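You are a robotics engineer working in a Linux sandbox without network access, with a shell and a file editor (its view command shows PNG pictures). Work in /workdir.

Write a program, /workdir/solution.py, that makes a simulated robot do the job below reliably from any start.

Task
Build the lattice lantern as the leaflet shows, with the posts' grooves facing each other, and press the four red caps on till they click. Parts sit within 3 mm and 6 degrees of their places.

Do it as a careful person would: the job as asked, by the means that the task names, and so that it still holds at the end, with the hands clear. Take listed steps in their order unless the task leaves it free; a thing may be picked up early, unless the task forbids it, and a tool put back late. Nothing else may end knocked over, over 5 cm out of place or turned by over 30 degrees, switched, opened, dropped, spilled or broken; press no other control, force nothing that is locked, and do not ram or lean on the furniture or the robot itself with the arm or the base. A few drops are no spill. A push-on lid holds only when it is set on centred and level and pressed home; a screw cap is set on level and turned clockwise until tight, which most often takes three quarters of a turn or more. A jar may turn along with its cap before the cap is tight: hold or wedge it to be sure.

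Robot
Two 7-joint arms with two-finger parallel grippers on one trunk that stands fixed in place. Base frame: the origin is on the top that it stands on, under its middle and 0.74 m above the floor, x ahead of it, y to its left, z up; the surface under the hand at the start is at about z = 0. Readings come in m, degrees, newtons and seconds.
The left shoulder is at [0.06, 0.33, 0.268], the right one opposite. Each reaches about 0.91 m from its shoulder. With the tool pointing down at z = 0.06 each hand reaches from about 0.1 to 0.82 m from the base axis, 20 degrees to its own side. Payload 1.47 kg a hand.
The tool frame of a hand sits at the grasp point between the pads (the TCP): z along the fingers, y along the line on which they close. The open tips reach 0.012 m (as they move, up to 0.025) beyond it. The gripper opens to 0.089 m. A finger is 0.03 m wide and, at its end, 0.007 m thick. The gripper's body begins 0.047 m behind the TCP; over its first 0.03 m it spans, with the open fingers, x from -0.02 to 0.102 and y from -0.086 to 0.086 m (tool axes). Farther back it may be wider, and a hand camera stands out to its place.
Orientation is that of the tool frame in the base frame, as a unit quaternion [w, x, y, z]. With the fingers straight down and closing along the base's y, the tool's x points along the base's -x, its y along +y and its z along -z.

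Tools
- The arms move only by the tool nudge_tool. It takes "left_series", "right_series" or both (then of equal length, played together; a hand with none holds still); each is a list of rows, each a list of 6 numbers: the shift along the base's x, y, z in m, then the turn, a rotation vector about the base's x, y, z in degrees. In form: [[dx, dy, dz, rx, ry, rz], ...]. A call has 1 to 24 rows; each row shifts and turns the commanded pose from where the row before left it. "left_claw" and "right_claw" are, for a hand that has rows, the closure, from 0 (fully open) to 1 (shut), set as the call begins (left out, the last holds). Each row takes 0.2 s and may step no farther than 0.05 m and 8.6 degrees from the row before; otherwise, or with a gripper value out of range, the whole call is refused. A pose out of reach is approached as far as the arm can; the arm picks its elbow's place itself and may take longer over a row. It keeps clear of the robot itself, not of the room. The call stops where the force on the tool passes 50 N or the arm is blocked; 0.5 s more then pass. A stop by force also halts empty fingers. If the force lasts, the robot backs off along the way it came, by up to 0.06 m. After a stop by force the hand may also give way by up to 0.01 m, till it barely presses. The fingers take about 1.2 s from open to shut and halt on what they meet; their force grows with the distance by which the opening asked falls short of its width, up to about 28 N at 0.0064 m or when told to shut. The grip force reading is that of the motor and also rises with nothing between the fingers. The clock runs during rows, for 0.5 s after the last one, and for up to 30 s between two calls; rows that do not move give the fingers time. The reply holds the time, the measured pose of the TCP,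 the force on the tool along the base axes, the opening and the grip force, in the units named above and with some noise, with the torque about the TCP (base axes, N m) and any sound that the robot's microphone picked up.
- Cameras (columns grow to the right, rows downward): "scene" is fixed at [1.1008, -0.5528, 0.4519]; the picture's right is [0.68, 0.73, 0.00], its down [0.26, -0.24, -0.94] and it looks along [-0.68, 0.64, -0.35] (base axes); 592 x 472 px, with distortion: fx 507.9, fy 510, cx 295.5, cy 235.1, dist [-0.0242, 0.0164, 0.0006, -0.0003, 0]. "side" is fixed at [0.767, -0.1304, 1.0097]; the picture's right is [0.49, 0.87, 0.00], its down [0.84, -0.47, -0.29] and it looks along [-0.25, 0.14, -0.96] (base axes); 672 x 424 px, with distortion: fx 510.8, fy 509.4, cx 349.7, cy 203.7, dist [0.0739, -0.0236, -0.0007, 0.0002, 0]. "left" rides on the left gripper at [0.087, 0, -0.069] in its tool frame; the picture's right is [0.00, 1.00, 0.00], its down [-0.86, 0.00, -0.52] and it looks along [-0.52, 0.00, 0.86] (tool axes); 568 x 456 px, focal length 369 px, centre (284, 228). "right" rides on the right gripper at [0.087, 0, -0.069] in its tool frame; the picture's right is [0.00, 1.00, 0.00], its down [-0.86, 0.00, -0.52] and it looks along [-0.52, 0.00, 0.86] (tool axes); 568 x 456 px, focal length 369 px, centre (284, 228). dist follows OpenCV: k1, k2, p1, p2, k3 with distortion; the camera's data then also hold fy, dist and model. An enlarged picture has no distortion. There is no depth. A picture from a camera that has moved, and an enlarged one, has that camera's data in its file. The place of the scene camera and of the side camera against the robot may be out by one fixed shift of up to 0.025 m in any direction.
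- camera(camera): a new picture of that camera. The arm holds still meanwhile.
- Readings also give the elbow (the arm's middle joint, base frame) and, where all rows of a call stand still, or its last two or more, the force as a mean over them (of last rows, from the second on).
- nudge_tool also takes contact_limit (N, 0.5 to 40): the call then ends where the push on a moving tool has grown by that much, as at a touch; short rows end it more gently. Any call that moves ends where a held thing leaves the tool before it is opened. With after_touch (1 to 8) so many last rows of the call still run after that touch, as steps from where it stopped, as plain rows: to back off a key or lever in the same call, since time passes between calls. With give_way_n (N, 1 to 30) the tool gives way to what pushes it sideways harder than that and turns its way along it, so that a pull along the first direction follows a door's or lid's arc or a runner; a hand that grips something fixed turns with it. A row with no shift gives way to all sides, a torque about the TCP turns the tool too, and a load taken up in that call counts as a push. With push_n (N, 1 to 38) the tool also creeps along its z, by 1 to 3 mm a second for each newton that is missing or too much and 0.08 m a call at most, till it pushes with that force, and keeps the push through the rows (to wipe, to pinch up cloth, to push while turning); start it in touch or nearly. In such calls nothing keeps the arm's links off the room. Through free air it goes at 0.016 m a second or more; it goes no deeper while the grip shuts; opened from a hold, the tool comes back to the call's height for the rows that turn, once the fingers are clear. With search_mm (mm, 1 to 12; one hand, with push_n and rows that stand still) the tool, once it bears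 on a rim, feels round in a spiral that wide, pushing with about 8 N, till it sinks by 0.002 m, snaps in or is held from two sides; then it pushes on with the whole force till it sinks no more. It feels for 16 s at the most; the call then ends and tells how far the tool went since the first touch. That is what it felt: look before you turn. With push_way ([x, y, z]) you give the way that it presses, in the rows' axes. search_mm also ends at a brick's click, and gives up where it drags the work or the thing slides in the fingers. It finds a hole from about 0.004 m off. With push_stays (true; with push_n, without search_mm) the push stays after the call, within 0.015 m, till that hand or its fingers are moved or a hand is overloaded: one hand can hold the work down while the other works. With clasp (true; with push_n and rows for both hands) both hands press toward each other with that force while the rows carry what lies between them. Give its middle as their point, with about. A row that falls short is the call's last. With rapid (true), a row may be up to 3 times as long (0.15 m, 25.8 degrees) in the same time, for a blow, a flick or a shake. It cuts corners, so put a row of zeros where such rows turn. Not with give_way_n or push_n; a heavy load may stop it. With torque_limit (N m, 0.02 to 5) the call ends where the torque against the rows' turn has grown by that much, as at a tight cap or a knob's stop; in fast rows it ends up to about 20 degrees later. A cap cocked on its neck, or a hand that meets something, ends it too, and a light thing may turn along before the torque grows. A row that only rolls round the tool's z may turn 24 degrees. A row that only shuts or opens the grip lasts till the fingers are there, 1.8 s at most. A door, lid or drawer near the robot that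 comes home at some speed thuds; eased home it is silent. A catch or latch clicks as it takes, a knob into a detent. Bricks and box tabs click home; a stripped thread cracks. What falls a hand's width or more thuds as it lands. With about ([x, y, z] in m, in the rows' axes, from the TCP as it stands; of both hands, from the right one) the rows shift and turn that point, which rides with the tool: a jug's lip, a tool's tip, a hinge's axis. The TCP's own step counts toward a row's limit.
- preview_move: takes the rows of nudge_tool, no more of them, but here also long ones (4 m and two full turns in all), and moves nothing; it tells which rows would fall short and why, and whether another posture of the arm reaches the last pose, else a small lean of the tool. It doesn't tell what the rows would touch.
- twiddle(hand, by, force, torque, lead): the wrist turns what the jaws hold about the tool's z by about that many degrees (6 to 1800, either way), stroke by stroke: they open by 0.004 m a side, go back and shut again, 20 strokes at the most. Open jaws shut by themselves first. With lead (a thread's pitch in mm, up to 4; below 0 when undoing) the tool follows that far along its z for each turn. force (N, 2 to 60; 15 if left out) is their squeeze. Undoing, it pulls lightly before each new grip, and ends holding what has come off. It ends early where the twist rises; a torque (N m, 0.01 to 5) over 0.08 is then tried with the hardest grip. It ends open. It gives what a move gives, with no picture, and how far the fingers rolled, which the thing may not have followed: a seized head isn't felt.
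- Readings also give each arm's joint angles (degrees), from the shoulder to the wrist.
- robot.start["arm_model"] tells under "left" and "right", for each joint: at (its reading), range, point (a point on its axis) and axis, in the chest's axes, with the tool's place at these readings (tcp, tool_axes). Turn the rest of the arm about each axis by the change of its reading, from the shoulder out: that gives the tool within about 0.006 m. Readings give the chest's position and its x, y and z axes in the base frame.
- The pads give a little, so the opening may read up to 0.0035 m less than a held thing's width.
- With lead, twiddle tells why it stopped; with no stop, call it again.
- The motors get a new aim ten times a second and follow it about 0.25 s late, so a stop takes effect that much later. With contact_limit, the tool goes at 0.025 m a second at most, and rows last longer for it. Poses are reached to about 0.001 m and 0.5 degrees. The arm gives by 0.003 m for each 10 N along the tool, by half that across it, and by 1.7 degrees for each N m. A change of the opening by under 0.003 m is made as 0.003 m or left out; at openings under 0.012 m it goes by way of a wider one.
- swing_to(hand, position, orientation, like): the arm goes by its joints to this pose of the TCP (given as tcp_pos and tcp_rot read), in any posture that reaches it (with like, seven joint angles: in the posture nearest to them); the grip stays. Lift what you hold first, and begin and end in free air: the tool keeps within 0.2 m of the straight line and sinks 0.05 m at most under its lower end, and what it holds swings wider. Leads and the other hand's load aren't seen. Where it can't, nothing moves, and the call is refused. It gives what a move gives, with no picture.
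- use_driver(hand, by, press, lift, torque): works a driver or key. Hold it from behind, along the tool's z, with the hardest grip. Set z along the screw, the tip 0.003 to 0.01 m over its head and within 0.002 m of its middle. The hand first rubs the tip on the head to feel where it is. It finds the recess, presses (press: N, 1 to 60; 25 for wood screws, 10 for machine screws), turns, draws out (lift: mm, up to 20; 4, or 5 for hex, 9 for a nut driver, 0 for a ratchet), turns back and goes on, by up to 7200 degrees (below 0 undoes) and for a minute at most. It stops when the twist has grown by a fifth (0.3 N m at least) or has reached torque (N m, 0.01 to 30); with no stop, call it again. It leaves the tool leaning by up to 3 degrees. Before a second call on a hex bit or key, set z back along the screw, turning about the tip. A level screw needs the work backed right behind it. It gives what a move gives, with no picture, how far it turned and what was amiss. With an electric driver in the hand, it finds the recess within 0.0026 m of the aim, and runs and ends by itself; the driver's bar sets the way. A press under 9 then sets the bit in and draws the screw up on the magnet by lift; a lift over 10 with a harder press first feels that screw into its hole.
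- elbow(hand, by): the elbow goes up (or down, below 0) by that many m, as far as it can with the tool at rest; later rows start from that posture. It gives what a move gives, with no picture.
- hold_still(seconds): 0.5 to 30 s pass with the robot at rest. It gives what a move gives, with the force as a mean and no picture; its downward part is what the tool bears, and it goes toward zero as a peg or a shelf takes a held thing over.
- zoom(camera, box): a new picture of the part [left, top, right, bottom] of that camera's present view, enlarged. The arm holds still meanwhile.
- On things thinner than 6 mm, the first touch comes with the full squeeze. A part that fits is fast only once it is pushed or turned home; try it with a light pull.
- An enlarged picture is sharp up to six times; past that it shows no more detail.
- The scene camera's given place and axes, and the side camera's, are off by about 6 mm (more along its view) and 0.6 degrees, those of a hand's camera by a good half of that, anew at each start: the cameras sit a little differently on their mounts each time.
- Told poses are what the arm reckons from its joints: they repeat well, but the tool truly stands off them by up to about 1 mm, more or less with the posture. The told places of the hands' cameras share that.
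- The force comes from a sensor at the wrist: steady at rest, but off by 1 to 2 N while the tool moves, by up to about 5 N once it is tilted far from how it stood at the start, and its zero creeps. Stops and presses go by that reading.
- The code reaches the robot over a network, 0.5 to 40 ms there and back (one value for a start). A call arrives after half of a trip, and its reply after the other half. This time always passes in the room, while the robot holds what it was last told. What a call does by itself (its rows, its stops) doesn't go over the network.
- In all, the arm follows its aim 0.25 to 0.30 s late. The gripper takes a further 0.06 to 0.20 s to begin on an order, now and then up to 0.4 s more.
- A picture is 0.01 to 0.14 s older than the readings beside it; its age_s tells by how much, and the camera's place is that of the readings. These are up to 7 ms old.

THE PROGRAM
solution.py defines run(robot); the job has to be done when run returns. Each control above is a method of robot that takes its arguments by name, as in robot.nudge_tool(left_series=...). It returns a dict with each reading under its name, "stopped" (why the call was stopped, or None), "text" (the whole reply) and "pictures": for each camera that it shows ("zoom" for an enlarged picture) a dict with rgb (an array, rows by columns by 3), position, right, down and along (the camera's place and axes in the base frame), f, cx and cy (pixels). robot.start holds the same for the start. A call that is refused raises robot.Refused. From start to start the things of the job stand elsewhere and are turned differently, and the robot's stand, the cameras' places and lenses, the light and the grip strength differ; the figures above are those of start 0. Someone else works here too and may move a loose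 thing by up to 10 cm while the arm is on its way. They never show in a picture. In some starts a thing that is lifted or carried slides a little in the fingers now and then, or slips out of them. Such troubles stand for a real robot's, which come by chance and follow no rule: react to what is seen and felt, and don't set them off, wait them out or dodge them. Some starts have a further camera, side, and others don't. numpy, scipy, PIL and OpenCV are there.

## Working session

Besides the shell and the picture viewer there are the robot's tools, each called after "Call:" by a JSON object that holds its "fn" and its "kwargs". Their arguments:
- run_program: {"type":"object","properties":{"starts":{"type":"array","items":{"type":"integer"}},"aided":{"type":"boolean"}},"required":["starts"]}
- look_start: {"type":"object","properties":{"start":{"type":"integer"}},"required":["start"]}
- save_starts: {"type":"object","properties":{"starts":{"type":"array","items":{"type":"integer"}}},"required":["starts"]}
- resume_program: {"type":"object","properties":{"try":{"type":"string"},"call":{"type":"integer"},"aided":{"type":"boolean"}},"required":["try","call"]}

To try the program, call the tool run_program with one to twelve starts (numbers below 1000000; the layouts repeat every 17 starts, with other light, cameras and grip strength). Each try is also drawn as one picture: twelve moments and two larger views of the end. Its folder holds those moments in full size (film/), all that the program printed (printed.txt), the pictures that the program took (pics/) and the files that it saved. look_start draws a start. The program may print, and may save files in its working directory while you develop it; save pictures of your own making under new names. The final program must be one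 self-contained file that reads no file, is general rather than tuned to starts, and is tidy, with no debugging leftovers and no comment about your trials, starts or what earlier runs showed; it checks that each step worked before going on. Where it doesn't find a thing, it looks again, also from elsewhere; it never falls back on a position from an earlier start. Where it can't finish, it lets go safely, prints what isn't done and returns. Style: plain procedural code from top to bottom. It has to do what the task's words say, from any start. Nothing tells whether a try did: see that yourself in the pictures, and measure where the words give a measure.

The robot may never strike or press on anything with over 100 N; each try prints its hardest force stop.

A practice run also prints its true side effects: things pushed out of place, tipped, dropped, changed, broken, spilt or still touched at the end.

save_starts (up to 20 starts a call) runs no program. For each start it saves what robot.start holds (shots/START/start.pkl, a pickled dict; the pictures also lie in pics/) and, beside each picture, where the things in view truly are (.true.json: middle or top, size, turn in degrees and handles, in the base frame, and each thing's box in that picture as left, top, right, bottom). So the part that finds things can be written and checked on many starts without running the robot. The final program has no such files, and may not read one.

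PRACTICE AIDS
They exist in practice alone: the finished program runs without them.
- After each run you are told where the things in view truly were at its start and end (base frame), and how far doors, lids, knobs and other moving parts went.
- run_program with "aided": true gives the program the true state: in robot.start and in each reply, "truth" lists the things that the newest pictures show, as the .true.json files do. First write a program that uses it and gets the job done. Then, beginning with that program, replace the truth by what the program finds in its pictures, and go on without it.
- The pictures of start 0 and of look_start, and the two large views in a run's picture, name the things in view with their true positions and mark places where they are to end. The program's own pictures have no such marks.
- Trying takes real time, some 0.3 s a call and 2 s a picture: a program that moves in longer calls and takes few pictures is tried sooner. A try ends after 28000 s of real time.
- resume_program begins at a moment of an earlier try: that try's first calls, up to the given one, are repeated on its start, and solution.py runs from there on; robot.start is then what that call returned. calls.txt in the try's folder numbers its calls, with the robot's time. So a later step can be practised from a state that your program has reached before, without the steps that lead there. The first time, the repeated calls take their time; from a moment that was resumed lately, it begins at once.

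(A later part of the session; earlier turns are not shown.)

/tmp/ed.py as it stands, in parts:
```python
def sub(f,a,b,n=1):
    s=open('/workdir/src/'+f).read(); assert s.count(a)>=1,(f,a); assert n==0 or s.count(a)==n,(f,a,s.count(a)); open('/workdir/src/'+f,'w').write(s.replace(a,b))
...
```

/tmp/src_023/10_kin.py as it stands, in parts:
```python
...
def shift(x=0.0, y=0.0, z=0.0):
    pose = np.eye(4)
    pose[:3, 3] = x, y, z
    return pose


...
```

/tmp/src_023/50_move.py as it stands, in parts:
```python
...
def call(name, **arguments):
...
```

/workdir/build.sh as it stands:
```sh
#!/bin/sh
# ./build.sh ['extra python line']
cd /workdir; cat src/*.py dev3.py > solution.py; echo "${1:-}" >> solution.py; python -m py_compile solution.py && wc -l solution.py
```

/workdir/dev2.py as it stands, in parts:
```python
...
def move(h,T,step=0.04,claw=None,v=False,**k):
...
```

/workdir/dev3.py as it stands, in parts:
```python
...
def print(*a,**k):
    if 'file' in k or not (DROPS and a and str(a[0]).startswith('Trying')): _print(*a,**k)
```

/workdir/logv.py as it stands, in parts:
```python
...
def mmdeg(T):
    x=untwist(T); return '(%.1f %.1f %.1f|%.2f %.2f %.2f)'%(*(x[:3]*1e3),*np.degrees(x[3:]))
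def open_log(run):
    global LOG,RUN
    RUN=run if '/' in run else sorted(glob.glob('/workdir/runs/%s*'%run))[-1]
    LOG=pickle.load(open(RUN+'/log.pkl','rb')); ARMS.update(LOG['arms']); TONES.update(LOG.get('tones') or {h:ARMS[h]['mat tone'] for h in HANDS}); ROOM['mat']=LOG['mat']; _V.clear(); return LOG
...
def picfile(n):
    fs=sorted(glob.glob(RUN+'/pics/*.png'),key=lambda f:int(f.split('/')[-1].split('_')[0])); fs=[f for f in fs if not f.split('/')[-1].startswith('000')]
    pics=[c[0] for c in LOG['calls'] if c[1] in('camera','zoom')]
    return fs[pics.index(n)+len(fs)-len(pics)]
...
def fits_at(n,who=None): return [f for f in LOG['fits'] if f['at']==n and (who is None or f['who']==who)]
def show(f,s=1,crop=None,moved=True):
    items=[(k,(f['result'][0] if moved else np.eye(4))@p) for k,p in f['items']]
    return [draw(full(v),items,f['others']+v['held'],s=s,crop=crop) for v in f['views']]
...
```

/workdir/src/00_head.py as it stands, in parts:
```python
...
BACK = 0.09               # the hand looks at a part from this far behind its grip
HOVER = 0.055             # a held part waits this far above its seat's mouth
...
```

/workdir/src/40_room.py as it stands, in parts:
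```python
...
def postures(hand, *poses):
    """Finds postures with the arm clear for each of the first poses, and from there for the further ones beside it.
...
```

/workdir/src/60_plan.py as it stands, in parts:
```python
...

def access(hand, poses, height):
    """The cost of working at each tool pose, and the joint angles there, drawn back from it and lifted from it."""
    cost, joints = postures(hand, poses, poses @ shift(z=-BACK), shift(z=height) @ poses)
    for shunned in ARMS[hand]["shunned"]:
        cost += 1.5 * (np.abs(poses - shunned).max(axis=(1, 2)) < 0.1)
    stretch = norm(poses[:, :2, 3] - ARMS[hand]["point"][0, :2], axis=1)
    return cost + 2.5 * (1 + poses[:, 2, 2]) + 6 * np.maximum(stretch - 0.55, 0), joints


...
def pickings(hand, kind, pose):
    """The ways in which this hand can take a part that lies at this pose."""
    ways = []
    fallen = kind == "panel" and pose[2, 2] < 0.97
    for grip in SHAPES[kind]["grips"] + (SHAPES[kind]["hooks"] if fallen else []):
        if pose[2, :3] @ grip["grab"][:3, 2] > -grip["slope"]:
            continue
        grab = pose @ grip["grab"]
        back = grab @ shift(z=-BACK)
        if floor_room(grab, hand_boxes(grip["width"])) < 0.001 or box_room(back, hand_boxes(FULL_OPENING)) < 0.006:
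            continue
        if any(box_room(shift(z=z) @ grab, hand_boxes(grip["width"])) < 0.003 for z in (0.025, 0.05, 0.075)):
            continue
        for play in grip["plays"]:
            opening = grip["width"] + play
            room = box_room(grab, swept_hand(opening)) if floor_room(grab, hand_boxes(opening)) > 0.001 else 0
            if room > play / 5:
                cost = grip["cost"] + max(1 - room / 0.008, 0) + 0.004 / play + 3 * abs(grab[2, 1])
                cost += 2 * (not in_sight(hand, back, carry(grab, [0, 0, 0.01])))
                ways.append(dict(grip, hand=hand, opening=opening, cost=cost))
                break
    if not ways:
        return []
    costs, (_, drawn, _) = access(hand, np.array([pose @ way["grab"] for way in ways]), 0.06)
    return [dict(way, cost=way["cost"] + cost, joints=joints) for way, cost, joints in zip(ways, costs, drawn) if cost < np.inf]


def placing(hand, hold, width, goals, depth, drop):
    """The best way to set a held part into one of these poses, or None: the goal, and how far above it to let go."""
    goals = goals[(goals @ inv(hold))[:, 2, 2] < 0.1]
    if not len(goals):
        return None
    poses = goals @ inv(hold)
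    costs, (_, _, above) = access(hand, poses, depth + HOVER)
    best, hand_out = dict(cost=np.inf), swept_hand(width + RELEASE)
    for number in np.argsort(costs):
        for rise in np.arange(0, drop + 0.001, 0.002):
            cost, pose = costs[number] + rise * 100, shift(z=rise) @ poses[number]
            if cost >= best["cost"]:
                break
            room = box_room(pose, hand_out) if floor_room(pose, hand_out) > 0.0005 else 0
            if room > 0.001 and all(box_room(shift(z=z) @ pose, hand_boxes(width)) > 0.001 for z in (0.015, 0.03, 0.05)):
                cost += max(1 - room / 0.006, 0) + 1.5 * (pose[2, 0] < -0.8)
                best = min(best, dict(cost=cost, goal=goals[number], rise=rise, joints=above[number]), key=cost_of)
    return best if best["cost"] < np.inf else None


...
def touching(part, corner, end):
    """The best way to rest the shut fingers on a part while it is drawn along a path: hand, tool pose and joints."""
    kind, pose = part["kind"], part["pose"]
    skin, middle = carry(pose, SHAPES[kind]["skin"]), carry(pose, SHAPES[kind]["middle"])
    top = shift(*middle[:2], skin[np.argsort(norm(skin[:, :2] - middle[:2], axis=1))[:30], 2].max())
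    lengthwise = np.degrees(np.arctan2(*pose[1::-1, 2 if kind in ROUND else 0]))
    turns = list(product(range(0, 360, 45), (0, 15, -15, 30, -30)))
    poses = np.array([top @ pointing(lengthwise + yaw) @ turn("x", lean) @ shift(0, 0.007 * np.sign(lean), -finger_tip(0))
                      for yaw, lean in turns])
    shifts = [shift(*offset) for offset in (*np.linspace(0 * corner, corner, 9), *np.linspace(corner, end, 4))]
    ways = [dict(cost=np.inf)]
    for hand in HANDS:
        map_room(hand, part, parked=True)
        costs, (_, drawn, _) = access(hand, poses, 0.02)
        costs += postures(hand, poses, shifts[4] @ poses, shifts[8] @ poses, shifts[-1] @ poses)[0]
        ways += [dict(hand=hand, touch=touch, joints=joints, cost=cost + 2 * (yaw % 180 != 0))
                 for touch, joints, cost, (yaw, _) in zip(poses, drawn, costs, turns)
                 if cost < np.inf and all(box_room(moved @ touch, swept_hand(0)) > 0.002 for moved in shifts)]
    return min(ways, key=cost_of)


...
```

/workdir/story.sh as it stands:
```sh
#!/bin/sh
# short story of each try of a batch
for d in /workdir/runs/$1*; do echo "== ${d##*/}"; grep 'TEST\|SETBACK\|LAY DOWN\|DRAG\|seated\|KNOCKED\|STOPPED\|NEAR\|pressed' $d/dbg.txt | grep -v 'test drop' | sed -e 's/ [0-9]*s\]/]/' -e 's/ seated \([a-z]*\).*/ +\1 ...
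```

```bash
cd /workdir && cat > /tmp/e4.py <<'EOF'
exec(open('/tmp/ed.py').read())
sub('60_plan.py','''def access(hand, poses, height):
    """The cost of working at each tool pose, and the joint angles there, drawn back from it and lifted from it."""
    cost, joints = postures(hand, poses, poses @ shift(z=-BACK), shift(z=height) @ poses)''','''def access(hand, poses, *moves):
    """The cost of working at each tool pose, and the joint angles there, drawn back from it and after each move."""
    cost, joints = postures(hand, poses, poses @ shift(z=-BACK), *(move @ poses for move in moves))''')
sub('60_plan.py','for way in ways]), 0.06)','for way in ways]), shift(z=0.06))')
sub('60_plan.py','access(hand, poses, depth + HOVER)','access(hand, poses, shift(z=depth + HOVER))')
sub('60_plan.py','''        costs, (_, drawn, _) = access(hand, poses, 0.02)
        costs += postures(hand, poses, shifts[4] @ poses, shifts[8] @ poses, shifts[-1] @ poses)[0]
''','''        costs, (_, drawn, *_) = access(hand, poses, shifts[4], shifts[8], shifts[-1], shifts[-1] @ shift(z=BACK))
''')
sub('70_steps.py','access(hand, poses, 0.02)','access(hand, poses, shift(z=0.02))')
EOF
python /tmp/e4.py; grep -n "access(" src/*.py; cat > /tmp/t9.py <<'EOF'
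exec(open('/workdir/logv.py').read())
def dbg(*a): pass
L=open_log('023_start66')
print([k for k in L['snaps'] if 530<k<760])
for k in L['snaps']:
    if 530<k<760:
        print(k,[mmdeg(p['pose']) for p in L['snaps'][k][0] if p['kind']=='candle'])
print(mmdeg(L['mat']))
EOF
python /tmp/t9.py; sed -n '/^\[535 /,/^\[758 /p' runs/023_start66/dbg.txt | grep -v "stock [rpf]\|scores [rpf]\|cap\|groove" | cut -c1-170
```

```text
src/60_plan.py:75:def access(hand, poses, *moves):
src/60_plan.py:113:    costs, (_, drawn, _) = access(hand, np.array([pose @ way["grab"] for way in ways]), shift(z=0.06))
src/60_plan.py:123:    costs, (_, _, above) = access(hand, poses, shift(z=depth + HOVER))
src/60_plan.py:278:        costs, (_, drawn, *_) = access(hand, poses, shifts[4], shifts[8], shifts[-1], shifts[-1] @ shift(z=BACK))
src/70_steps.py:152:        costs, (_, drawn, _) = access(hand, poses, shift(z=0.02))
[538, 565, 593, 619, 645, 658, 687, 695, 705, 732, 758]
538 ['(475.7 169.9 51.0|-1.05 -0.83 -0.10)']
565 ['(243.3 253.0 19.2|11.02 -102.44 8.78)']
593 ['(243.2 248.8 20.6|6.50 -103.56 5.10)']
619 []
645 ['(238.4 246.2 5.2|-15.19 -16.68 -1.07)']
658 ['(249.2 276.9 33.7|100.55 -16.62 -10.87)']
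687 ['(239.8 -152.6 117.4|50.07 106.89 -100.11)']
695 ['(276.9 -141.4 18.8|7.35 -87.37 2.46)']
705 ['(216.1 -157.3 20.1|-66.93 -63.97 -62.94)']
732 []
758 ['(231.0 244.4 1.0|-19.89 2.56 61.97)']
(516.0 170.3 0.0|0.00 0.00 0.25)
[535 857s] TEST DROP candle (542.0 311.1 145.9|2.74 -10.55 56.04)
[536 858s] SOUND heard thud
[537 859s] SOUND heard thud
[538 861s] SOUND heard thud
[538 861s] SETBACK test drop
[538 861s] -- checkpoint
[539 862s] SETBACK the candle has left the fingers
[565 889s] lantern ('(-0.1 0.4 0.5|0.00 0.00 -0.25)', 0.94) ('(-0.1 0.4 0.5|0.00 0.00 -0.26)', 0.93)
[565 889s]    scores cup [(1.96, -0.2), (1.1, 0.1), (1.1, 0.2), (1.07, 0.2)]
[565 889s]    scores candle [(1.05, 0.1), (1.05, 0.1), (1.01, 0.1), (1.01, 0.1)]
[565 889s] stock candle 1 of 1 (243.3 253.0 19.2|129.19 -2.25 -100.25)
[565 889s] -- checkpoint
[565 889s] -- checkpoint
[565 889s] SETBACK no candle can be gripped where it lies
[593 956s] lantern ('(0.1 -1.1 0.6|-0.01 0.00 -0.04)', 0.92) ('(0.1 -1.1 0.6|-0.01 0.00 -0.04)', 0.92)
[593 956s]    scores cup [(1.99, -0.2), (1.09, 0.2), (1.03, 0.2), (0.99, 0.1)]
[593 956s]    scores candle [(1.25, 0), (1.18, 0.1), (1.16, 0.1), (1.13, 0.1)]
[593 956s] stock candle 1 of 1 (243.2 248.8 20.6|5.72 -103.62 5.71)
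[593 956s] -- checkpoint
[593 956s] -- checkpoint
[593 956s] SETBACK no candle can be gripped where it lies
[619 1013s] lantern ('(-0.2 0.7 0.6|0.00 0.00 -0.03)', 0.87) ('(-0.2 0.7 0.6|0.00 0.00 -0.03)', 0.87)
[619 1013s]    scores cup [(1.99, -0.2), (1.22, 0.2), (1.19, 0.1), (1.14, 0.2)]
[619 1013s]    scores candle [(0.8, 0.1), (0.76, 0.1), (0.73, 0.1), (0.73, 0.1)]
[619 1013s] stock candle 0 of 1
[619 1013s] -- checkpoint
[619 1013s] SETBACK no candle is seen
[645 1066s] lantern ('(-0.1 0.4 0.5|0.00 0.00 0.10)', 0.92) ('(-0.1 0.4 0.4|0.00 0.00 0.10)', 0.91)
[645 1066s]    scores cup [(1.94, -0.2), (1.21, 0.2), (1.09, 0.1), (1.09, 0.1)]
[645 1066s]    scores candle [(1.0, 0.1), (0.99, 0.1), (0.98, 0.1), (0.95, 0.1)]
[645 1066s] stock candle 1 of 1 (238.4 246.2 5.2|-15.19 -16.68 -1.07)
[645 1066s] -- checkpoint
[647 1093s] REFUSED swing_to a move was refused: it found no way there; nothing moved
[647 1093s] REFUSED swing_to a move was refused: it found no way there; nothing moved
[658 1107s]    scores candle [(1.35, 0.1), (1.31, 0.1), (1.28, 0.1), (1.28, 0.1)]
[658 1107s] measured candle (238.4 246.2 5.2|-8.44 -21.50 -42.30) -> (249.2 276.9 33.7|74.57 97.59 -93.70) 
[658 1107s] -- checkpoint
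[658 1107s] SETBACK no candle can be gripped where it lies
[687 1170s] lantern ('(0.2 -0.9 0.5|-0.00 0.00 -0.11)', 0.91) ('(0.2 -1.0 0.5|-0.00 0.00 -0.11)', 0.91)
[687 1170s]    scores cup [(1.96, -0.2), (1.25, 0.2), (1.08, 0.2), (1.05, 0.1)]
[687 1170s]    scores candle [(1.24, 0.1), (1.19, 0.1), (1.16, 0.1), (1.11, 0.1)]
[687 1170s] stock candle 1 of 1 (239.8 -152.6 117.4|50.07 106.89 -100.11)
[687 1170s] -- checkpoint
[687 1170s] FETCH candle right seat 0 cost 7.3932 hold (-21.7 0.0 30.8|31.29 116.78 18.07) open 0.062
[695 1208s]    scores candle [(0.81, 0.1), (0.78, 0.1), (0.74, 0), (0.71, 0)]
[695 1208s] measured candle (239.8 -152.6 117.4|69.10 -76.77 62.02) -> (276.9 -141.4 18.8|-122.09 -16.74 128.31) 
[695 1208s] SETBACK the candle lies otherwise than it seemed
[695 1208s] -- checkpoint
[705 1220s]    scores candle [(1.15, 0.1), (1.1, 0.1), (1.06, 0.1), (1.06, 0.1)]
[705 1220s] measured candle (276.9 -141.4 18.8|4.86 -87.57 5.06) -> (216.1 -157.3 20.1|-61.16 77.70 86.79) 
[705 1220s] -- checkpoint
[705 1220s] SETBACK no candle can be gripped where it lies
[732 1278s] lantern ('(0.0 0.5 0.6|-0.00 0.00 0.02)', 0.87) ('(0.0 0.5 0.6|-0.00 0.00 0.02)', 0.87)
[732 1278s]    scores cup [(2.02, -0.2), (1.2, 0.2), (1.2, 0.2), (1.09, 0.1)]
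[732 1278s]    scores candle [(0.65, 0.1), (0.6, 0.1), (0.6, 0.1), (0.6, 0.1)]
[732 1278s] stock candle 0 of 1
[732 1278s] -- checkpoint
[732 1278s] SETBACK no candle is seen
[758 1330s] lantern ('(-0.0 0.6 0.7|0.00 0.00 0.08)', 0.92) ('(-0.0 0.6 0.7|0.00 0.00 0.08)', 0.92)
```

```bash
cd /workdir && ./build.sh 'MAXSET=8; DROPS=dict(panel=4); LAST="panel"; SEED=1'
```

```text
2270 solution.py
```

Call:
{"fn": "run_program", "kwargs": {"starts": [68,70,72,81]}}

```text
start 68: the program ran to its end; ended at 1474 s after 1018 calls; force stops 0; side effects: lantern panel3 on the floor; picture: runs/024_start68/film.png
truly, at the start (base frame, m): oak lantern base middle [0.425, 0.02, 0.029], turned 90.0 degrees; red candle cup middle [0.608, -0.182, 0.024], turned 73.0 degrees; battery candle middle [0.624, 0.195, 0.037], turned 99.0 degrees; grooved walnut post middle [0.546, -0.305, 0.096], turned 90.0 degrees; lattice panel middle [0.492, 0.325, 0.064], turned 90.0 degrees; maple rail middle [0.271, 0.29, 0.017], turned -146.0 degrees; grooved walnut post middle [0.492, -0.305, 0.096], turned 90.0 degrees; lattice panel middle [0.444, 0.325, 0.064], turned 90.0 degrees; maple rail middle [0.411, 0.187, 0.022], turned 81.0 degrees; grooved walnut post middle [0.438, -0.305, 0.096], turned 90.0 degrees; lattice panel middle [0.396, 0.325, 0.064], turned 90.0 degrees; maple rail middle [0.555, -0.106, 0.022], turned 178.0 degrees; grooved walnut post middle [0.384, -0.305, 0.096], turned 90.0 degrees; lattice panel middle [0.348, 0.325, 0.064], turned 90.0 degrees; maple rail middle [0.538, 0.191, 0.022], turned 92.0 degrees; oak top frame middle [0.41, -0.163, 0.017], turned 90.0 degrees
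truly, at the end (base frame, m): oak lantern base middle [0.435, 0.008, 0.029], turned 97.0 degrees; red candle cup middle [0.435, 0.008, 0.05], turned -10.0 degrees; battery candle middle [0.435, 0.008, 0.076], turned 14.0 degrees; grooved walnut post middle [0.389, -0.053, 0.098], turned 7.0 degrees; lattice panel middle [0.424, 0.087, 0.06], turned -175.0 degrees; maple rail middle [0.271, 0.29, 0.017], turned -145.0 degrees; grooved walnut post middle [0.375, 0.054, 0.098], turned -83.0 degrees; lattice panel middle [0.382, 0.0, 0.086], turned 6.0 degrees; maple rail middle [0.411, 0.187, 0.022], turned 81.0 degrees; grooved walnut post middle [0.496, -0.039, 0.098], turned 98.0 degrees; lattice panel middle [0.704, 0.077, -0.692], turned 36.0 degrees; maple rail middle [0.555, -0.106, 0.022], turned 178.0 degrees; grooved walnut post middle [0.482, 0.068, 0.098], turned -173.0 degrees; lattice panel middle [0.111, 0.2, 0.006], turned 15.0 degrees; maple rail middle [0.538, 0.191, 0.022], turned 92.0 degrees; oak top frame middle [0.41, -0.163, 0.017], turned 90.0 degrees
test ends
real 1697 cpu 368 calls 1018 sim 1474.3

start 70: the program ran to its end; ended at 1366 s after 931 calls; force stops 0; side effects: lantern panel4 is still touched; picture: runs/024_start70/film.png
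truly, at the start (base frame, m): oak lantern base middle [0.425, 0.02, 0.029], turned 90.0 degrees; red candle cup middle [0.622, -0.301, 0.024], turned -87.0 degrees; battery candle middle [0.617, 0.13, 0.037], turned -128.0 degrees; grooved walnut post middle [0.546, -0.305, 0.096], turned 90.0 degrees; lattice panel middle [0.492, 0.325, 0.064], turned 90.0 degrees; maple rail middle [0.379, 0.202, 0.022], turned -62.0 degrees; grooved walnut post middle [0.492, -0.305, 0.096], turned 90.0 degrees; lattice panel middle [0.444, 0.325, 0.064], turned 90.0 degrees; maple rail middle [0.304, 0.2, 0.022], turned 105.0 degrees; grooved walnut post middle [0.438, -0.305, 0.096], turned 90.0 degrees; lattice panel middle [0.396, 0.325, 0.064], turned 90.0 degrees; maple rail middle [0.452, 0.21, 0.022], turned -79.0 degrees; grooved walnut post middle [0.384, -0.305, 0.096], turned 90.0 degrees; lattice panel middle [0.348, 0.325, 0.064], turned 90.0 degrees; maple rail middle [0.519, 0.176, 0.022], turned -79.0 degrees; oak top frame middle [0.41, -0.163, 0.017], turned 90.0 degrees
truly, at the end (base frame, m): oak lantern base middle [0.425, 0.02, 0.029], turned 90.0 degrees; red candle cup middle [0.425, 0.02, 0.05], turned 33.0 degrees; battery candle middle [0.426, 0.02, 0.076], turned 22.0 degrees; grooved walnut post middle [0.372, 0.074, 0.098], turned -90.0 degrees; lattice panel middle [0.515, 0.154, 0.031], turned 93.0 degrees; maple rail middle [0.379, 0.202, 0.022], turned -62.0 degrees; grooved walnut post middle [0.371, -0.034, 0.098], turned -1.0 degrees; lattice panel middle [0.48, 0.021, 0.086], turned -90.0 degrees; maple rail middle [0.304, 0.2, 0.022], turned 104.0 degrees; grooved walnut post middle [0.479, -0.034, 0.098], turned 89.0 degrees;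 lattice panel middle [0.372, 0.02, 0.086], turned -90.0 degrees; maple rail middle [0.451, 0.21, 0.022], turned -81.0 degrees; grooved walnut post middle [0.48, 0.074, 0.098], turned -180.0 degrees; lattice panel middle [0.428, 0.069, 0.258], turned -177.0 degrees; maple rail middle [0.525, 0.192, 0.022], turned -73.0 degrees; oak top frame middle [0.41, -0.163, 0.017], turned 90.0 degrees
test ends
real 1599 cpu 359 calls 931 sim 1365.9

start 72: the program ran to its end; ended at 1268 s after 914 calls; force stops 0; side effects: lantern panel1 is still touched; lantern panel3 is still touched; picture: runs/024_start72/film.png
truly, at the start (base frame, m): oak lantern base middle [0.422, 0.015, 0.029], turned 90.0 degrees; red candle cup middle [0.598, -0.202, 0.024], turned -113.0 degrees; battery candle middle [0.61, -0.28, 0.037], turned 30.0 degrees; grooved walnut post middle [0.543, -0.31, 0.096], turned 90.0 degrees; lattice panel middle [0.49, 0.32, 0.064], turned 90.0 degrees; maple rail middle [0.337, 0.213, 0.022], turned 53.0 degrees; grooved walnut post middle [0.489, -0.31, 0.096], turned 90.0 degrees; lattice panel middle [0.442, 0.32, 0.064], turned 90.0 degrees; maple rail middle [0.394, 0.18, 0.022], turned 90.0 degrees; grooved walnut post middle [0.435, -0.31, 0.096], turned 90.0 degrees; lattice panel middle [0.394, 0.32, 0.064], turned 90.0 degrees; maple rail middle [0.442, 0.18, 0.022], turned 90.0 degrees; grooved walnut post middle [0.381, -0.31, 0.096], turned 90.0 degrees; lattice panel middle [0.346, 0.32, 0.064], turned 90.0 degrees; maple rail middle [0.641, 0.219, 0.007], turned -89.0 degrees; oak top frame middle [0.407, -0.168, 0.017], turned 90.0 degrees
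truly, at the end (base frame, m): oak lantern base middle [0.422, 0.014, 0.029], turned 90.0 degrees; red candle cup middle [0.422, 0.015, 0.05], turned -171.0 degrees; battery candle middle [0.422, 0.015, 0.076], turned 31.0 degrees; grooved walnut post middle [0.476, 0.069, 0.098], turned -178.0 degrees; lattice panel middle [0.414, -0.044, 0.239], turned -179.0 degrees; maple rail middle [0.334, 0.216, 0.022], turned 48.0 degrees; grooved walnut post middle [0.366, -0.039, 0.098], turned 0.0 degrees; lattice panel middle [0.367, 0.015, 0.086], turned 90.0 degrees; maple rail middle [0.378, 0.139, 0.022], turned 95.0 degrees; grooved walnut post middle [0.367, 0.068, 0.098], turned -90.0 degrees; lattice panel middle [0.423, -0.038, 0.27], turned 106.0 degrees; maple rail middle [0.445, 0.18, 0.022], turned 85.0 degrees; grooved walnut post middle [0.477, -0.039, 0.098], turned 90.0 degrees; lattice panel middle [0.477, 0.015, 0.086], turned -90.0 degrees; maple rail middle [0.641, 0.219, 0.007], turned -89.0 degrees; oak top frame middle [0.407, -0.168, 0.017], turned 90.0 degrees
test ends
real 1501 cpu 296 calls 914 sim 1268.0

start 81: the program ran to its end; ended at 1606 s after 1116 calls; force stops 0; side effects: none; picture: runs/024_start81/film.png
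truly, at the start (base frame, m): oak lantern base middle [0.456, 0.067, 0.029], turned 45.0 degrees; red candle cup middle [0.443, -0.214, 0.024], turned 142.0 degrees; battery candle middle [0.509, -0.134, 0.037], turned -78.0 degrees; grooved walnut post middle [0.312, -0.248, 0.096], turned 45.0 degrees; lattice panel middle [0.719, 0.235, 0.064], turned 45.0 degrees; maple rail middle [0.549, 0.404, 0.01], turned 88.0 degrees; grooved walnut post middle [0.274, -0.21, 0.096], turned 45.0 degrees; lattice panel middle [0.685, 0.269, 0.064], turned 45.0 degrees; maple rail middle [0.552, 0.204, 0.022], turned 45.0 degrees; grooved walnut post middle [0.235, -0.172, 0.096], turned 45.0 degrees; lattice panel middle [0.651, 0.303, 0.064], turned 45.0 degrees; maple rail middle [0.586, 0.17, 0.022], turned 45.0 degrees; grooved walnut post middle [0.197, -0.134, 0.096], turned 45.0 degrees; lattice panel middle [0.617, 0.337, 0.064], turned 45.0 degrees; maple rail middle [0.615, 0.11, 0.022], turned 84.0 degrees; oak top frame middle [0.316, -0.052, 0.017], turned 45.0 degrees
truly, at the end (base frame, m): oak lantern base middle [0.455, 0.067, 0.029], turned 45.0 degrees; red candle cup middle [0.455, 0.067, 0.05], turned -39.0 degrees; battery candle middle [0.455, 0.067, 0.076], turned -168.0 degrees; grooved walnut post middle [0.532, 0.066, 0.098], turned 136.0 degrees; lattice panel middle [0.493, 0.105, 0.086], turned 134.0 degrees; maple rail middle [0.549, 0.404, 0.01], turned 88.0 degrees; grooved walnut post middle [0.456, 0.143, 0.098], turned -135.0 degrees; lattice panel middle [0.641, 0.252, 0.035], turned 45.0 degrees; maple rail middle [0.552, 0.204, 0.022], turned 45.0 degrees; grooved walnut post middle [0.379, 0.067, 0.098], turned -45.0 degrees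; lattice panel middle [0.493, 0.028, 0.086], turned 45.0 degrees; maple rail middle [0.586, 0.17, 0.022], turned 45.0 degrees; grooved walnut post middle [0.455, -0.01, 0.098], turned 45.0 degrees; lattice panel middle [0.417, 0.104, 0.086], turned -135.0 degrees; maple rail middle [0.595, 0.111, 0.022], turned 79.0 degrees; oak top frame middle [0.316, -0.052, 0.017], turned 45.0 degrees
test ends
real 1819 cpu 392 calls 1116 sim 1605.6
```

```bash
cd /workdir; ./story.sh 024 90
```

```text
== 024_start68
[123] +cup [174] +candle [227] +post [278] +post [332] +post [385] +post [404] TEST DROP panel (417 94 178|0 -0 89) [408] left [450] the panel is not where it was [534] +panel [555] TEST DROP panel (445 119 231|-0 10 -37) [559] left [649] +panel [669] TEST DROP panel (468 38 245|0 0 19) [673] left [716] the panel is not where it was [772] the panel has slid in the fingers [811] +panel [811] no panel is seen [846] the panel is not where it was [879] the panel is not where it was [911] the panel lies otherwise than it seemed [919] no panel can be gripped where it lies [964] the fingers did not close on the panel as they should [987] the fingers met something beside the panel [996] the panel lies otherwise than it seemed [1015] TEST DROP panel (464 -1 222|-0 -0 171) [1018] TEST FAILED panel 
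== 024_start70
[128] +cup [180] +candle [237] +post [289] +post [344] +post [351] the post lies otherwise than it seemed [403] +post [423] TEST DROP panel (463 161 180|-0 0 90) [427] left [469] the panel is not where it was [553] +panel [569] the fingers met something beside the panel [584] the fingers met something beside the panel [611] TEST DROP panel (430 251 142|-0 -4 92) [615] left [707] +panel [727] TEST DROP panel (428 104 193|-3 2 168) [731] left [766] the panel is not where it was [818] the fingers met something beside the panel [834] the fingers met something beside the panel [858] the fingers met something beside the panel [858] DRAG left (513 176 61|179 2 -0) [  0 -20   0.] [  0 -20   0.] 8.0463 [884] the panel lies otherwise than it seemed [916] the panel has slid in the fingers [931] the panel has slid in the fingers [931] TEST FAILED panel 
== 024_start72
[123] +cup [173] +candle [225] +post [278] +post [330] +post [381] +post [398] STOPPED nudge_tool stopped in row 6 (left hand): the held thing left the tool; the c [399] left [445] TEST DROP panel (424 81 242|-0 0 -44) [449] left [492] the panel is not where it was [575] +panel [594] TEST DROP panel (426 252 192|0 -1 69) [598] left [641] the panel is not where it was [724] +panel [739] the fingers met something beside the panel [755] the fingers met something beside the panel [771] the fingers met something beside the panel [788] the fingers met something beside the panel [797] the panel is not where it was [841] STOPPED nudge_tool stopped in row 5 (left hand): the held thing left the tool; the c [861] the panel met something above its seat [879] the panel met something above its seat [897] the panel met something above its seat [914] the panel met something above its seat [914] TEST FAILED panel 
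== 024_start81
[125] +cup [175] +candle [230] +post [281] +post [336] +post [391] +post [411] TEST DROP panel (610 258 176|0 0 44) [415] left [498] +panel [517] TEST DROP panel (677 252 154|-0 -0 40) [521] left [611] +panel [629] TEST DROP panel (751 229 228|21 -61 -14) [633] left [699] the panel met something above its seat [714] the panel has slid in the fingers [731] the panel met something above its seat [748] the panel met something above its seat [765] the panel met something above its seat [766] LAY DOWN (765 208 38|3 -29 24) 0.0 [784] the panel lies otherwise than it seemed [840] +panel [855] the fingers met something beside the panel [870] the fingers met something beside the panel [878] no panel can be gripped where it lies [912] no panel can be gripped where it lies [946] no panel can be gripped where it lies [984] no panel can be gripped where it lies [1018] no panel can be gripped where it lies [1052] no panel can be gripped where it lies [1091] no panel can be gripped where it lies [1116] TEST FAILED panel 
```

```bash
cd /workdir && cat > /tmp/d.sh <<'EOF'
#!/bin/sh
# d.sh run from to [kind]
awk -v a=$2 -v b=$3 '{n=substr($1,2)+0; if(n>=a&&n<=b) print}' /workdir/runs/$1/dbg.txt | grep -v "checkpoint\|grooves\|  scene\|  host" | awk -v k=${4:-panel} '!(($3=="stock"||$3=="scores")&&$4!=k)' | sed 's/ [0-9]*s\]/]/' | cut -c1-${5:-210}
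EOF
chmod +x /tmp/d.sh; /tmp/d.sh 024_start72 380 920 panel
```

```text
[380] lantern ('(0.2 0.1 0.3|0.01 -0.00 0.08)', 0.95) ('(0.2 0.1 0.4|0.01 -0.00 0.08)', 0.95)
[381] seated post [-0.2  0.2  0.6] 0.8903 [(1.82, 0.95, 0), (1.77, 0.95, 0.05), (1.62, 0.95, 0.2)] 
[381] FETCH panel left seat 3 cost 0.3239 hold (0.0 -0.0 86.6|180.00 -0.00 -0.00) open 0.03
[389]    scores panel [(1.54, 0), (1.54, 0), (1.44, 0.1), (1.44, 0.1)]
[389] measured panel (489.1 320.6 17.1|0.34 -0.14 89.84) -> (489.0 320.6 16.2|0.67 -0.08 89.90) 
[394] last look 0.7732 0.9549
[397] gripped 0.0061 off [ 0.  -0.1 -0.1 -0.4  0.1 -0.4] [0.2, 0.0, -0.2]
[398] STOPPED nudge_tool stopped in row 6 (left hand): the held thing left the tool; the commanded pose is now the measured one
[399] SETBACK the panel has left the fingers
[425] lantern ('(-0.1 -0.3 0.7|-0.00 -0.00 -0.19)', 0.91) ('(-0.1 -0.3 0.7|-0.00 0.00 -0.20)', 0.91)
[425]    scores panel [(1.77, 0), (1.69, 0), (1.69, 0), (1.47, 0), (1.47, 0), (1.38, 0.1), (1.38, 0.1)]
[425] stock panel 4 of 4 (489.1 321.3 16.7|0.06 -0.05 90.31) (439.6 321.3 16.0|1.33 0.12 90.07) (389.5 324.0 16.1|3.44 -0.08 89.45) (344.4 320.4 16.0|0.54 0.26 90.05)
[425] FETCH panel left seat 3 cost 0.3175 hold (0.0 -0.0 86.6|180.00 -0.00 -0.00) open 0.03
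[433]    scores panel [(1.55, 0), (1.55, 0), (1.45, 0.1), (1.45, 0.1)]
[433] measured panel (489.1 321.3 16.7|0.06 -0.05 90.31) -> (489.0 321.3 16.3|0.42 -0.03 90.18) 
[438] last look 0.2417 0.9593
[441] gripped 0.0061 off [ 0.5 -0.3 -0.7 -0.   0.3  0. ] [1.1, 0.5, 0.0]
[443] DELIVER panel seat 3 rise 0.0 q [-46.  -7.   0. 113.   0.  74.  44.]
[445] TEST DROP panel (424.8 81.1 242.0|-0.00 0.12 -44.77)
[446] SOUND heard thud
[448] SETBACK test drop
[449] SETBACK the panel has left the fingers
[475] lantern ('(-0.2 0.0 0.6|0.00 0.00 0.17)', 0.91) ('(-0.2 0.0 0.6|0.00 0.00 0.17)', 0.91)
[475]    scores panel [(1.51, 0), (1.5, 0), (1.42, 0.1), (1.41, 0.1), (1.38, 0), (1.37, 0), (1.29, 0)]
[475] stock panel 4 of 4 (439.8 320.1 16.9|0.51 0.34 90.09) (389.9 320.5 17.6|2.04 0.94 89.87) (343.3 320.1 16.2|1.17 0.21 89.89) (340.6 288.5 95.0|-105.08 -97.38 -22.25)
[483]    scores panel [(1.46, 0), (1.46, 0), (1.37, 0.1), (1.37, 0.1)]
[483] measured panel (343.3 320.1 16.2|1.17 0.21 89.89) -> (344.6 320.0 16.0|-0.19 -0.07 90.12) 
[492]    scores panel [(1.62, 0), (0.25, 0)]
[492] measured panel (340.6 288.5 95.0|-105.08 -97.38 -22.25) -> 
[492] SETBACK the panel is not where it was
[520] lantern ('(0.0 -0.2 1.0|-0.00 0.00 -0.14)', 0.93) ('(0.0 -0.2 1.0|-0.01 0.00 -0.14)', 0.93)
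[520]    scores panel [(1.69, 0), (1.69, 0), (1.48, 0), (1.48, 0), (1.4, 0), (1.38, 0.1), (1.38, 0.1), (1.38, 0.1)]
[520] stock panel 3 of 4 (439.5 321.2 15.9|0.95 -0.08 89.97) (392.1 320.5 14.4|0.03 -0.11 90.12) (366.9 274.7 63.7|-49.76 -86.80 -95.87)
[520] FETCH panel left seat 3 cost 0.5427 hold (0.0 -0.0 86.6|180.00 -0.00 -0.00) open 0.03
[528]    scores panel [(1.6, 0), (1.59, 0), (1.49, 0.1), (1.16, 0)]
[528] measured panel (439.5 321.2 15.9|0.95 -0.08 89.97) -> (441.7 321.4 17.1|0.27 -0.85 90.16) 
[533] last look 1.0011 0.9551
[536] gripped 0.0061 off [ 0.   0.6 -0.   0.1 -0.1 -0.2] [-1.4, 0.1, 0.2]
[538] DELIVER panel seat 3 rise 0.0 q [ -46.   -7.    0.  113.    0.   74. -136.]
[548] lantern ('(0.4 0.7 0.3|0.01 0.00 0.09)', 0.9) ('(0.4 0.7 0.3|0.01 0.00 0.08)', 0.9)
[548] seat panel sights [9.1 8.1 7.4] moved [-0.   0.2 -0. ] -0.151 base 
[552] hold panel ('(-0.5 0.3 0.3|-0.10 -0.41 -0.38)', 1.53, 0.97) ('(-0.5 0.3 0.3|-0.10 -0.44 -0.39)', 1.41, 0.97) (-0.0 0.0 -0.0|-0.01 -0.04 -0.03) 0.9745 
[558] feel (0, 0) off [ 0.8  0.1 -0.6 -0.3  0.1  0.2] sunk 6.0624 force [-0.4  0.3 -0.5] [-7. -7.  2.]
[564] push 5 short 1.7861 force [-0.4 -1.   3.5]
[574] lantern ('(0.0 0.1 0.7|-0.00 -0.00 -0.14)', 0.93) ('(0.0 0.1 0.8|-0.00 -0.00 -0.14)', 0.93)
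[575] seated panel [-0.5  0.  -0.2] 0.4003 [(1.46, 0.96, 0), (1.41, 0.96, 0.05), (1.26, 0.96, 0.2)] 
[575] FETCH panel left seat 0 cost 11.7109 hold (-22.3 -0.0 83.6|-178.46 0.00 -23.49) open 0.02
[582]    scores panel [(1.84, 0), (1.83, 0), (0.94, 0), (0.84, 0.1)]
[582] measured panel (392.1 320.5 14.4|0.03 -0.11 90.12) -> (392.8 320.5 16.0|0.51 -0.19 90.32) 
[587] last look 0.286 0.9488
[590] gripped 0.0061 off [-0.  -0.8  0.5 -0.3  0.2  0.3] [-0.1, 0.3, 0.0]
[592] DELIVER panel seat 0 rise 0.0 q [-50.  -0.   0. 109.  13.  62. -55.]
[594] TEST DROP panel (426.0 252.0 192.7|0.09 -1.07 69.37)
[595] SOUND heard thud
[597] SETBACK test drop
[598] SETBACK the panel has left the fingers
[624] lantern ('(-0.3 -0.5 0.6|-0.00 0.00 -0.19)', 0.9) ('(-0.4 -0.5 0.6|-0.00 -0.00 -0.19)', 0.89)
[624]    scores panel [(1.24, 0), (1.24, 0.1), (1.23, 0.1), (1.23, 0.1), (1.22, 0.1), (1.22, 0.1), (1.18, 0.1)]
[624] stock panel 3 of 3 (344.6 319.9 16.0|0.17 0.11 90.22) (431.0 160.9 44.1|68.69 -71.90 -59.67) (305.4 304.3 32.6|-28.39 12.46 -85.15)
[632]    scores panel [(0.86, 0.1), (0.84, 0), (0.81, 0.1), (0.79, 0.1)]
[632] measured panel (344.6 319.9 16.0|0.17 0.11 90.22) -> (338.4 321.7 17.3|4.03 2.37 89.71) 
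[632] FETCH panel right seat 2 cost 18.3258 hold (-48.5 0.0 106.2|0.00 150.00 0.00) open 0.026
[641]    scores panel [(0.53, 0), (0.41, 0.1)]
[641] measured panel (305.4 304.3 32.6|-28.39 12.46 -85.15) -> 
[641] SETBACK the panel is not where it was
[668] lantern ('(-0.2 0.2 0.6|0.00 0.00 0.23)', 0.87) ('(-0.2 0.2 0.6|0.00 0.00 0.23)', 0.87)
[668]    scores panel [(1.36, 0), (1.35, 0), (1.27, 0.1), (1.26, 0.1), (1.26, 0.1), (1.26, 0.1), (1.26, 0.1), (1.26, 0.1)]
[668] stock panel 2 of 3 (343.8 319.7 17.3|0.85 0.66 90.00) (431.1 161.1 43.5|68.33 -71.97 -59.48)
[668] FETCH panel right seat 1 cost 1.3494 hold (-22.3 -0.0 83.6|-178.46 0.00 -23.49) open 0.03
[675]    scores panel [(1.66, 0), (1.66, 0), (1.02, 0), (0.91, 0.1)]
[675] measured panel (343.8 319.7 17.3|0.85 0.66 90.00) -> (344.9 320.1 17.0|-0.02 -0.27 90.34) 
[680] last look 0.6139 0.9635
[683] gripped 0.0061 off [-0.   0.3  0.2 -0.2 -0.1  0.1] [-0.6, 0.2, -0.4]
[685] DELIVER panel seat 1 rise 0.0 q [ 45.  22.   0.  76. -10.  93. 135.]
[697] lantern ('(0.3 -0.2 0.6|-0.01 0.00 0.05)', 0.9) ('(0.3 -0.2 0.6|-0.01 0.00 0.05)', 0.9)
[697] seat panel sights [8.1 7.3 7. ] moved [-0.3  0.4  0.8] 0.1135 base 
[701] hold panel ('(0.8 0.3 0.5|-0.07 -0.79 -0.51)', 1.55, 0.97) ('(0.8 0.3 0.5|-0.07 -0.81 -0.51)', 1.43, 0.97) (0.1 0.0 0.0|-0.00 -0.05 0.01) 0.9598 
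[707] feel (0, 0) off [-0.1  0.1 -0.3 -0.2  0.  -0.5] sunk 6.3052 force [-0.1  0.1 -0.2] [-11.   4.  -2.]
[713] push 5 short 1.8106 force [-1.1 -1.   4. ]
[723] lantern ('(0.1 0.4 0.5|-0.01 0.00 0.04)', 0.91) ('(0.1 0.4 0.5|-0.01 0.00 0.04)', 0.91)
[724] seated panel [0.4 0.  0.1] 0.2338 [(1.61, 0.91, 0), (1.56, 0.91, 0.05), (1.42, 0.92, 0.2)] 
[724] FETCH panel left seat 0 cost 21.7021 hold (-48.5 -0.0 99.2|-173.87 0.00 -46.59) open 0.026
[732]    scores panel [(1.36, 0), (1.27, 0.1), (1.26, 0.1), (1.26, 0.1)]
[732] measured panel (431.1 161.1 43.5|68.33 -71.97 -59.48) -> (430.5 161.4 48.2|70.22 -76.97 -55.70) 
[737] last look 0.332 0.9457
[739] SETBACK the fingers met something beside the panel
[739] FETCH panel left seat 0 cost 21.555 hold (48.5 0.0 99.2|-0.00 -150.00 -0.00) open 0.026
[748]    scores panel [(1.24, 0), (1.14, 0.1)]
[748] measured panel (430.5 161.4 48.2|70.22 -76.97 -55.70) -> (424.4 152.1 49.7|69.18 -79.43 -56.42) 
[753] last look 0.2796 0.928
[755] SETBACK the fingers met something beside the panel
[755] FETCH panel left seat 0 cost 23.0103 hold (-48.5 -0.0 99.2|-173.87 0.00 -46.59) open 0.026
[764]    scores panel [(1.37, 0), (1.27, 0.1), (1.27, 0.1), (1.27, 0.1)]
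[764] measured panel (424.4 152.1 49.7|69.18 -79.43 -56.42) -> (418.3 139.3 48.1|65.75 -80.44 -60.32) 
[769] last look 0.268 0.9628
[771] SETBACK the fingers met something beside the panel
[771] FETCH panel left seat 0 cost 23.1074 hold (48.5 0.0 99.2|-0.00 -150.00 -0.00) open 0.026
[781]    scores panel [(1.2, 0), (1.1, 0.1)]
[781] measured panel (418.3 139.3 48.1|65.75 -80.44 -60.32) -> (411.0 130.2 49.4|64.94 -83.77 -60.70) 
[786] last look 0.3657 0.9321
[788] SETBACK the fingers met something beside the panel
[788] FETCH panel left seat 0 cost 20.9944 hold (48.5 -0.0 106.2|173.87 -0.00 -46.59) open 0.026
[797]    scores panel [(0.79, 0), (0.69, 0.1)]
[797] measured panel (411.0 130.2 49.4|64.94 -83.77 -60.70) -> 
[797] SETBACK the panel is not where it was
[824] lantern ('(-0.3 -1.5 0.9|-0.00 0.00 0.19)', 0.87) ('(-0.3 -1.5 0.9|-0.00 0.00 0.19)', 0.87)
[824]    scores panel [(1.07, 0), (0.98, 0.1), (0.98, 0.1), (0.97, 0.1), (0.8, 0.1), (0.8, 0.1), (0.78, 0.1), (0.78, 0.1)]
[824] stock panel 1 of 2 (398.2 124.6 53.2|68.02 -87.44 -57.85)
[824] FETCH panel left seat 0 cost 17.2201 hold (0.0 0.0 107.6|-0.00 -180.00 -0.00) open 0.026
[832]    scores panel [(1.33, 0), (1.24, 0.1), (1.24, 0.1), (1.23, 0.1)]
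[832] measured panel (398.2 124.6 53.2|68.02 -87.44 -57.85) -> (398.7 125.0 52.3|67.69 -87.39 -57.90) 
[837] last look 0.4641 0.9355
[840] gripped 0.0189 off [-1.   0.  -2.2 -0.2 -1.1  0.1] [-0.7, 0.4, 4.6]
[841] STOPPED nudge_tool stopped in row 5 (left hand): the held thing left the tool; the commanded pose is now the measured one
[842] DELIVER panel seat 0 rise 0.0 q [-46.   8.   0.  92.   0.  80. 134.]
[854] lantern ('(-0.1 0.3 0.7|0.01 0.01 0.04)', 0.83) ('(-0.1 0.3 0.7|0.01 0.01 0.04)', 0.83)
[854] seat panel sights [8.6 7.8 7.1] moved [-0.1  0.3  0.3] 0.3133 base 
[858] hold panel ('(0.6 2.4 -2.8|-0.98 -0.80 0.42)', 1.14, 0.84) ('(0.6 2.4 -2.8|-0.97 -0.81 0.42)', 1.13, 0.83) (-0.0 0.0 0.0|0.01 -0.01 0.00) 0.8329 
[861] SETBACK the panel met something above its seat
[862] DELIVER panel seat 0 rise 0.0 q [-45.   8.   0.  93.  -1.  79. 134.]
[872] lantern ('(-0.0 0.2 0.6|-0.00 0.01 -0.06)', 0.87) ('(-0.0 0.2 0.6|-0.00 0.01 -0.06)', 0.87)
[872] seat panel sights [13.1 11.7 10.8] moved [0.1 0.4 0. ] 0.0991 base 
[876] hold panel ('(-0.2 -0.0 0.2|0.10 0.09 0.03)', 1.28, 0.85) ('(-0.2 -0.0 0.1|0.06 0.15 0.01)', 1.18, 0.87) (-0.0 0.0 0.0|0.00 0.02 0.00) 0.8473 
[879] SETBACK the panel met something above its seat
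[880] DELIVER panel seat 0 rise 0.0 q [-45.   8.   0.  93.  -1.  79. 134.]
[890] lantern ('(-0.2 -0.1 0.7|0.00 0.01 0.01)', 0.86) ('(-0.2 -0.1 0.7|0.00 0.01 0.01)', 0.86)
[890] seat panel sights [13.1 11.8 10.7] moved [ 0.2  0.4 -0.2] 0.0823 base 
[894] hold panel ('(0.3 0.0 -0.0|0.06 -0.09 -0.01)', 1.27, 0.83) ('(0.3 0.0 -0.0|0.05 -0.10 -0.02)', 1.16, 0.84) (0.0 -0.0 -0.0|0.01 -0.02 0.00) 0.82 
[897] SETBACK the panel met something above its seat
[898] DELIVER panel seat 0 rise 0.0 q [-45.   8.   0.  92.  -1.  80. 134.]
[908] lantern ('(0.0 -0.1 0.6|0.00 0.01 0.02)', 0.83) ('(0.0 -0.1 0.6|0.00 0.01 0.02)', 0.83)
[908] seat panel sights [12.3 11.4 10.8] moved [ 0.1  0.3 -0.1] 0.131 base 
[912] hold panel ('(-0.1 0.0 -0.0|0.11 0.04 0.02)', 1.24, 0.79) ('(-0.1 0.0 -0.0|0.13 0.05 0.02)', 1.11, 0.78) (0.0 0.0 -0.0|0.01 -0.02 0.00) 0.7902 
[914] SETBACK the panel met something above its seat
[914] TEST FAILED panel
```

```bash
cd /workdir && cat > /tmp/pic.py <<'EOF'
# pic.py run call[:fit-index] ... : pictures with the best fit made at each call
exec(open('/workdir/logv.py').read())
L=open_log(sys.argv[1]); ims=[]
pics=[c[0] for c in L['calls'] if c[1] in('camera','zoom')]
for a in sys.argv[2:]:
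    if a[0]=='p':
        n=max(k for k in pics if k<=int(a[1:])); im=cv2.imread(picfile(n)); cv2.putText(im,str(n),(5,25),0,.8,(255,255,255),2); ims.append(im); continue
    n=int(a.rstrip('abc')); F=fits_at(n); f=max(F,key=lambda f:f['result'][1]); S=show(f)
    for i,im in enumerate(S):
        if a[-1] in 'abc' and 'abc'[i:i+1]!=a[-1]: continue
        cv2.putText(im,'%d %.2f'%(n,f['result'][1]),(5,25),0,.8,(255,255,255),2); ims.append(im)
ims=[cv2.resize(i,(480,385),interpolation=cv2.INTER_AREA) for i in ims]; c=3 if len(ims)>4 else 2
ims+=[0*ims[0]]*(-len(ims)%c)
cv2.imwrite('/workdir/v/a.png',np.vstack([np.hstack(ims[i:i+c]) for i in range(0,len(ims),c)]))
EOF
python /tmp/pic.py 024_start72 732a 737 832a 837 858
```

```text
(no output)
```

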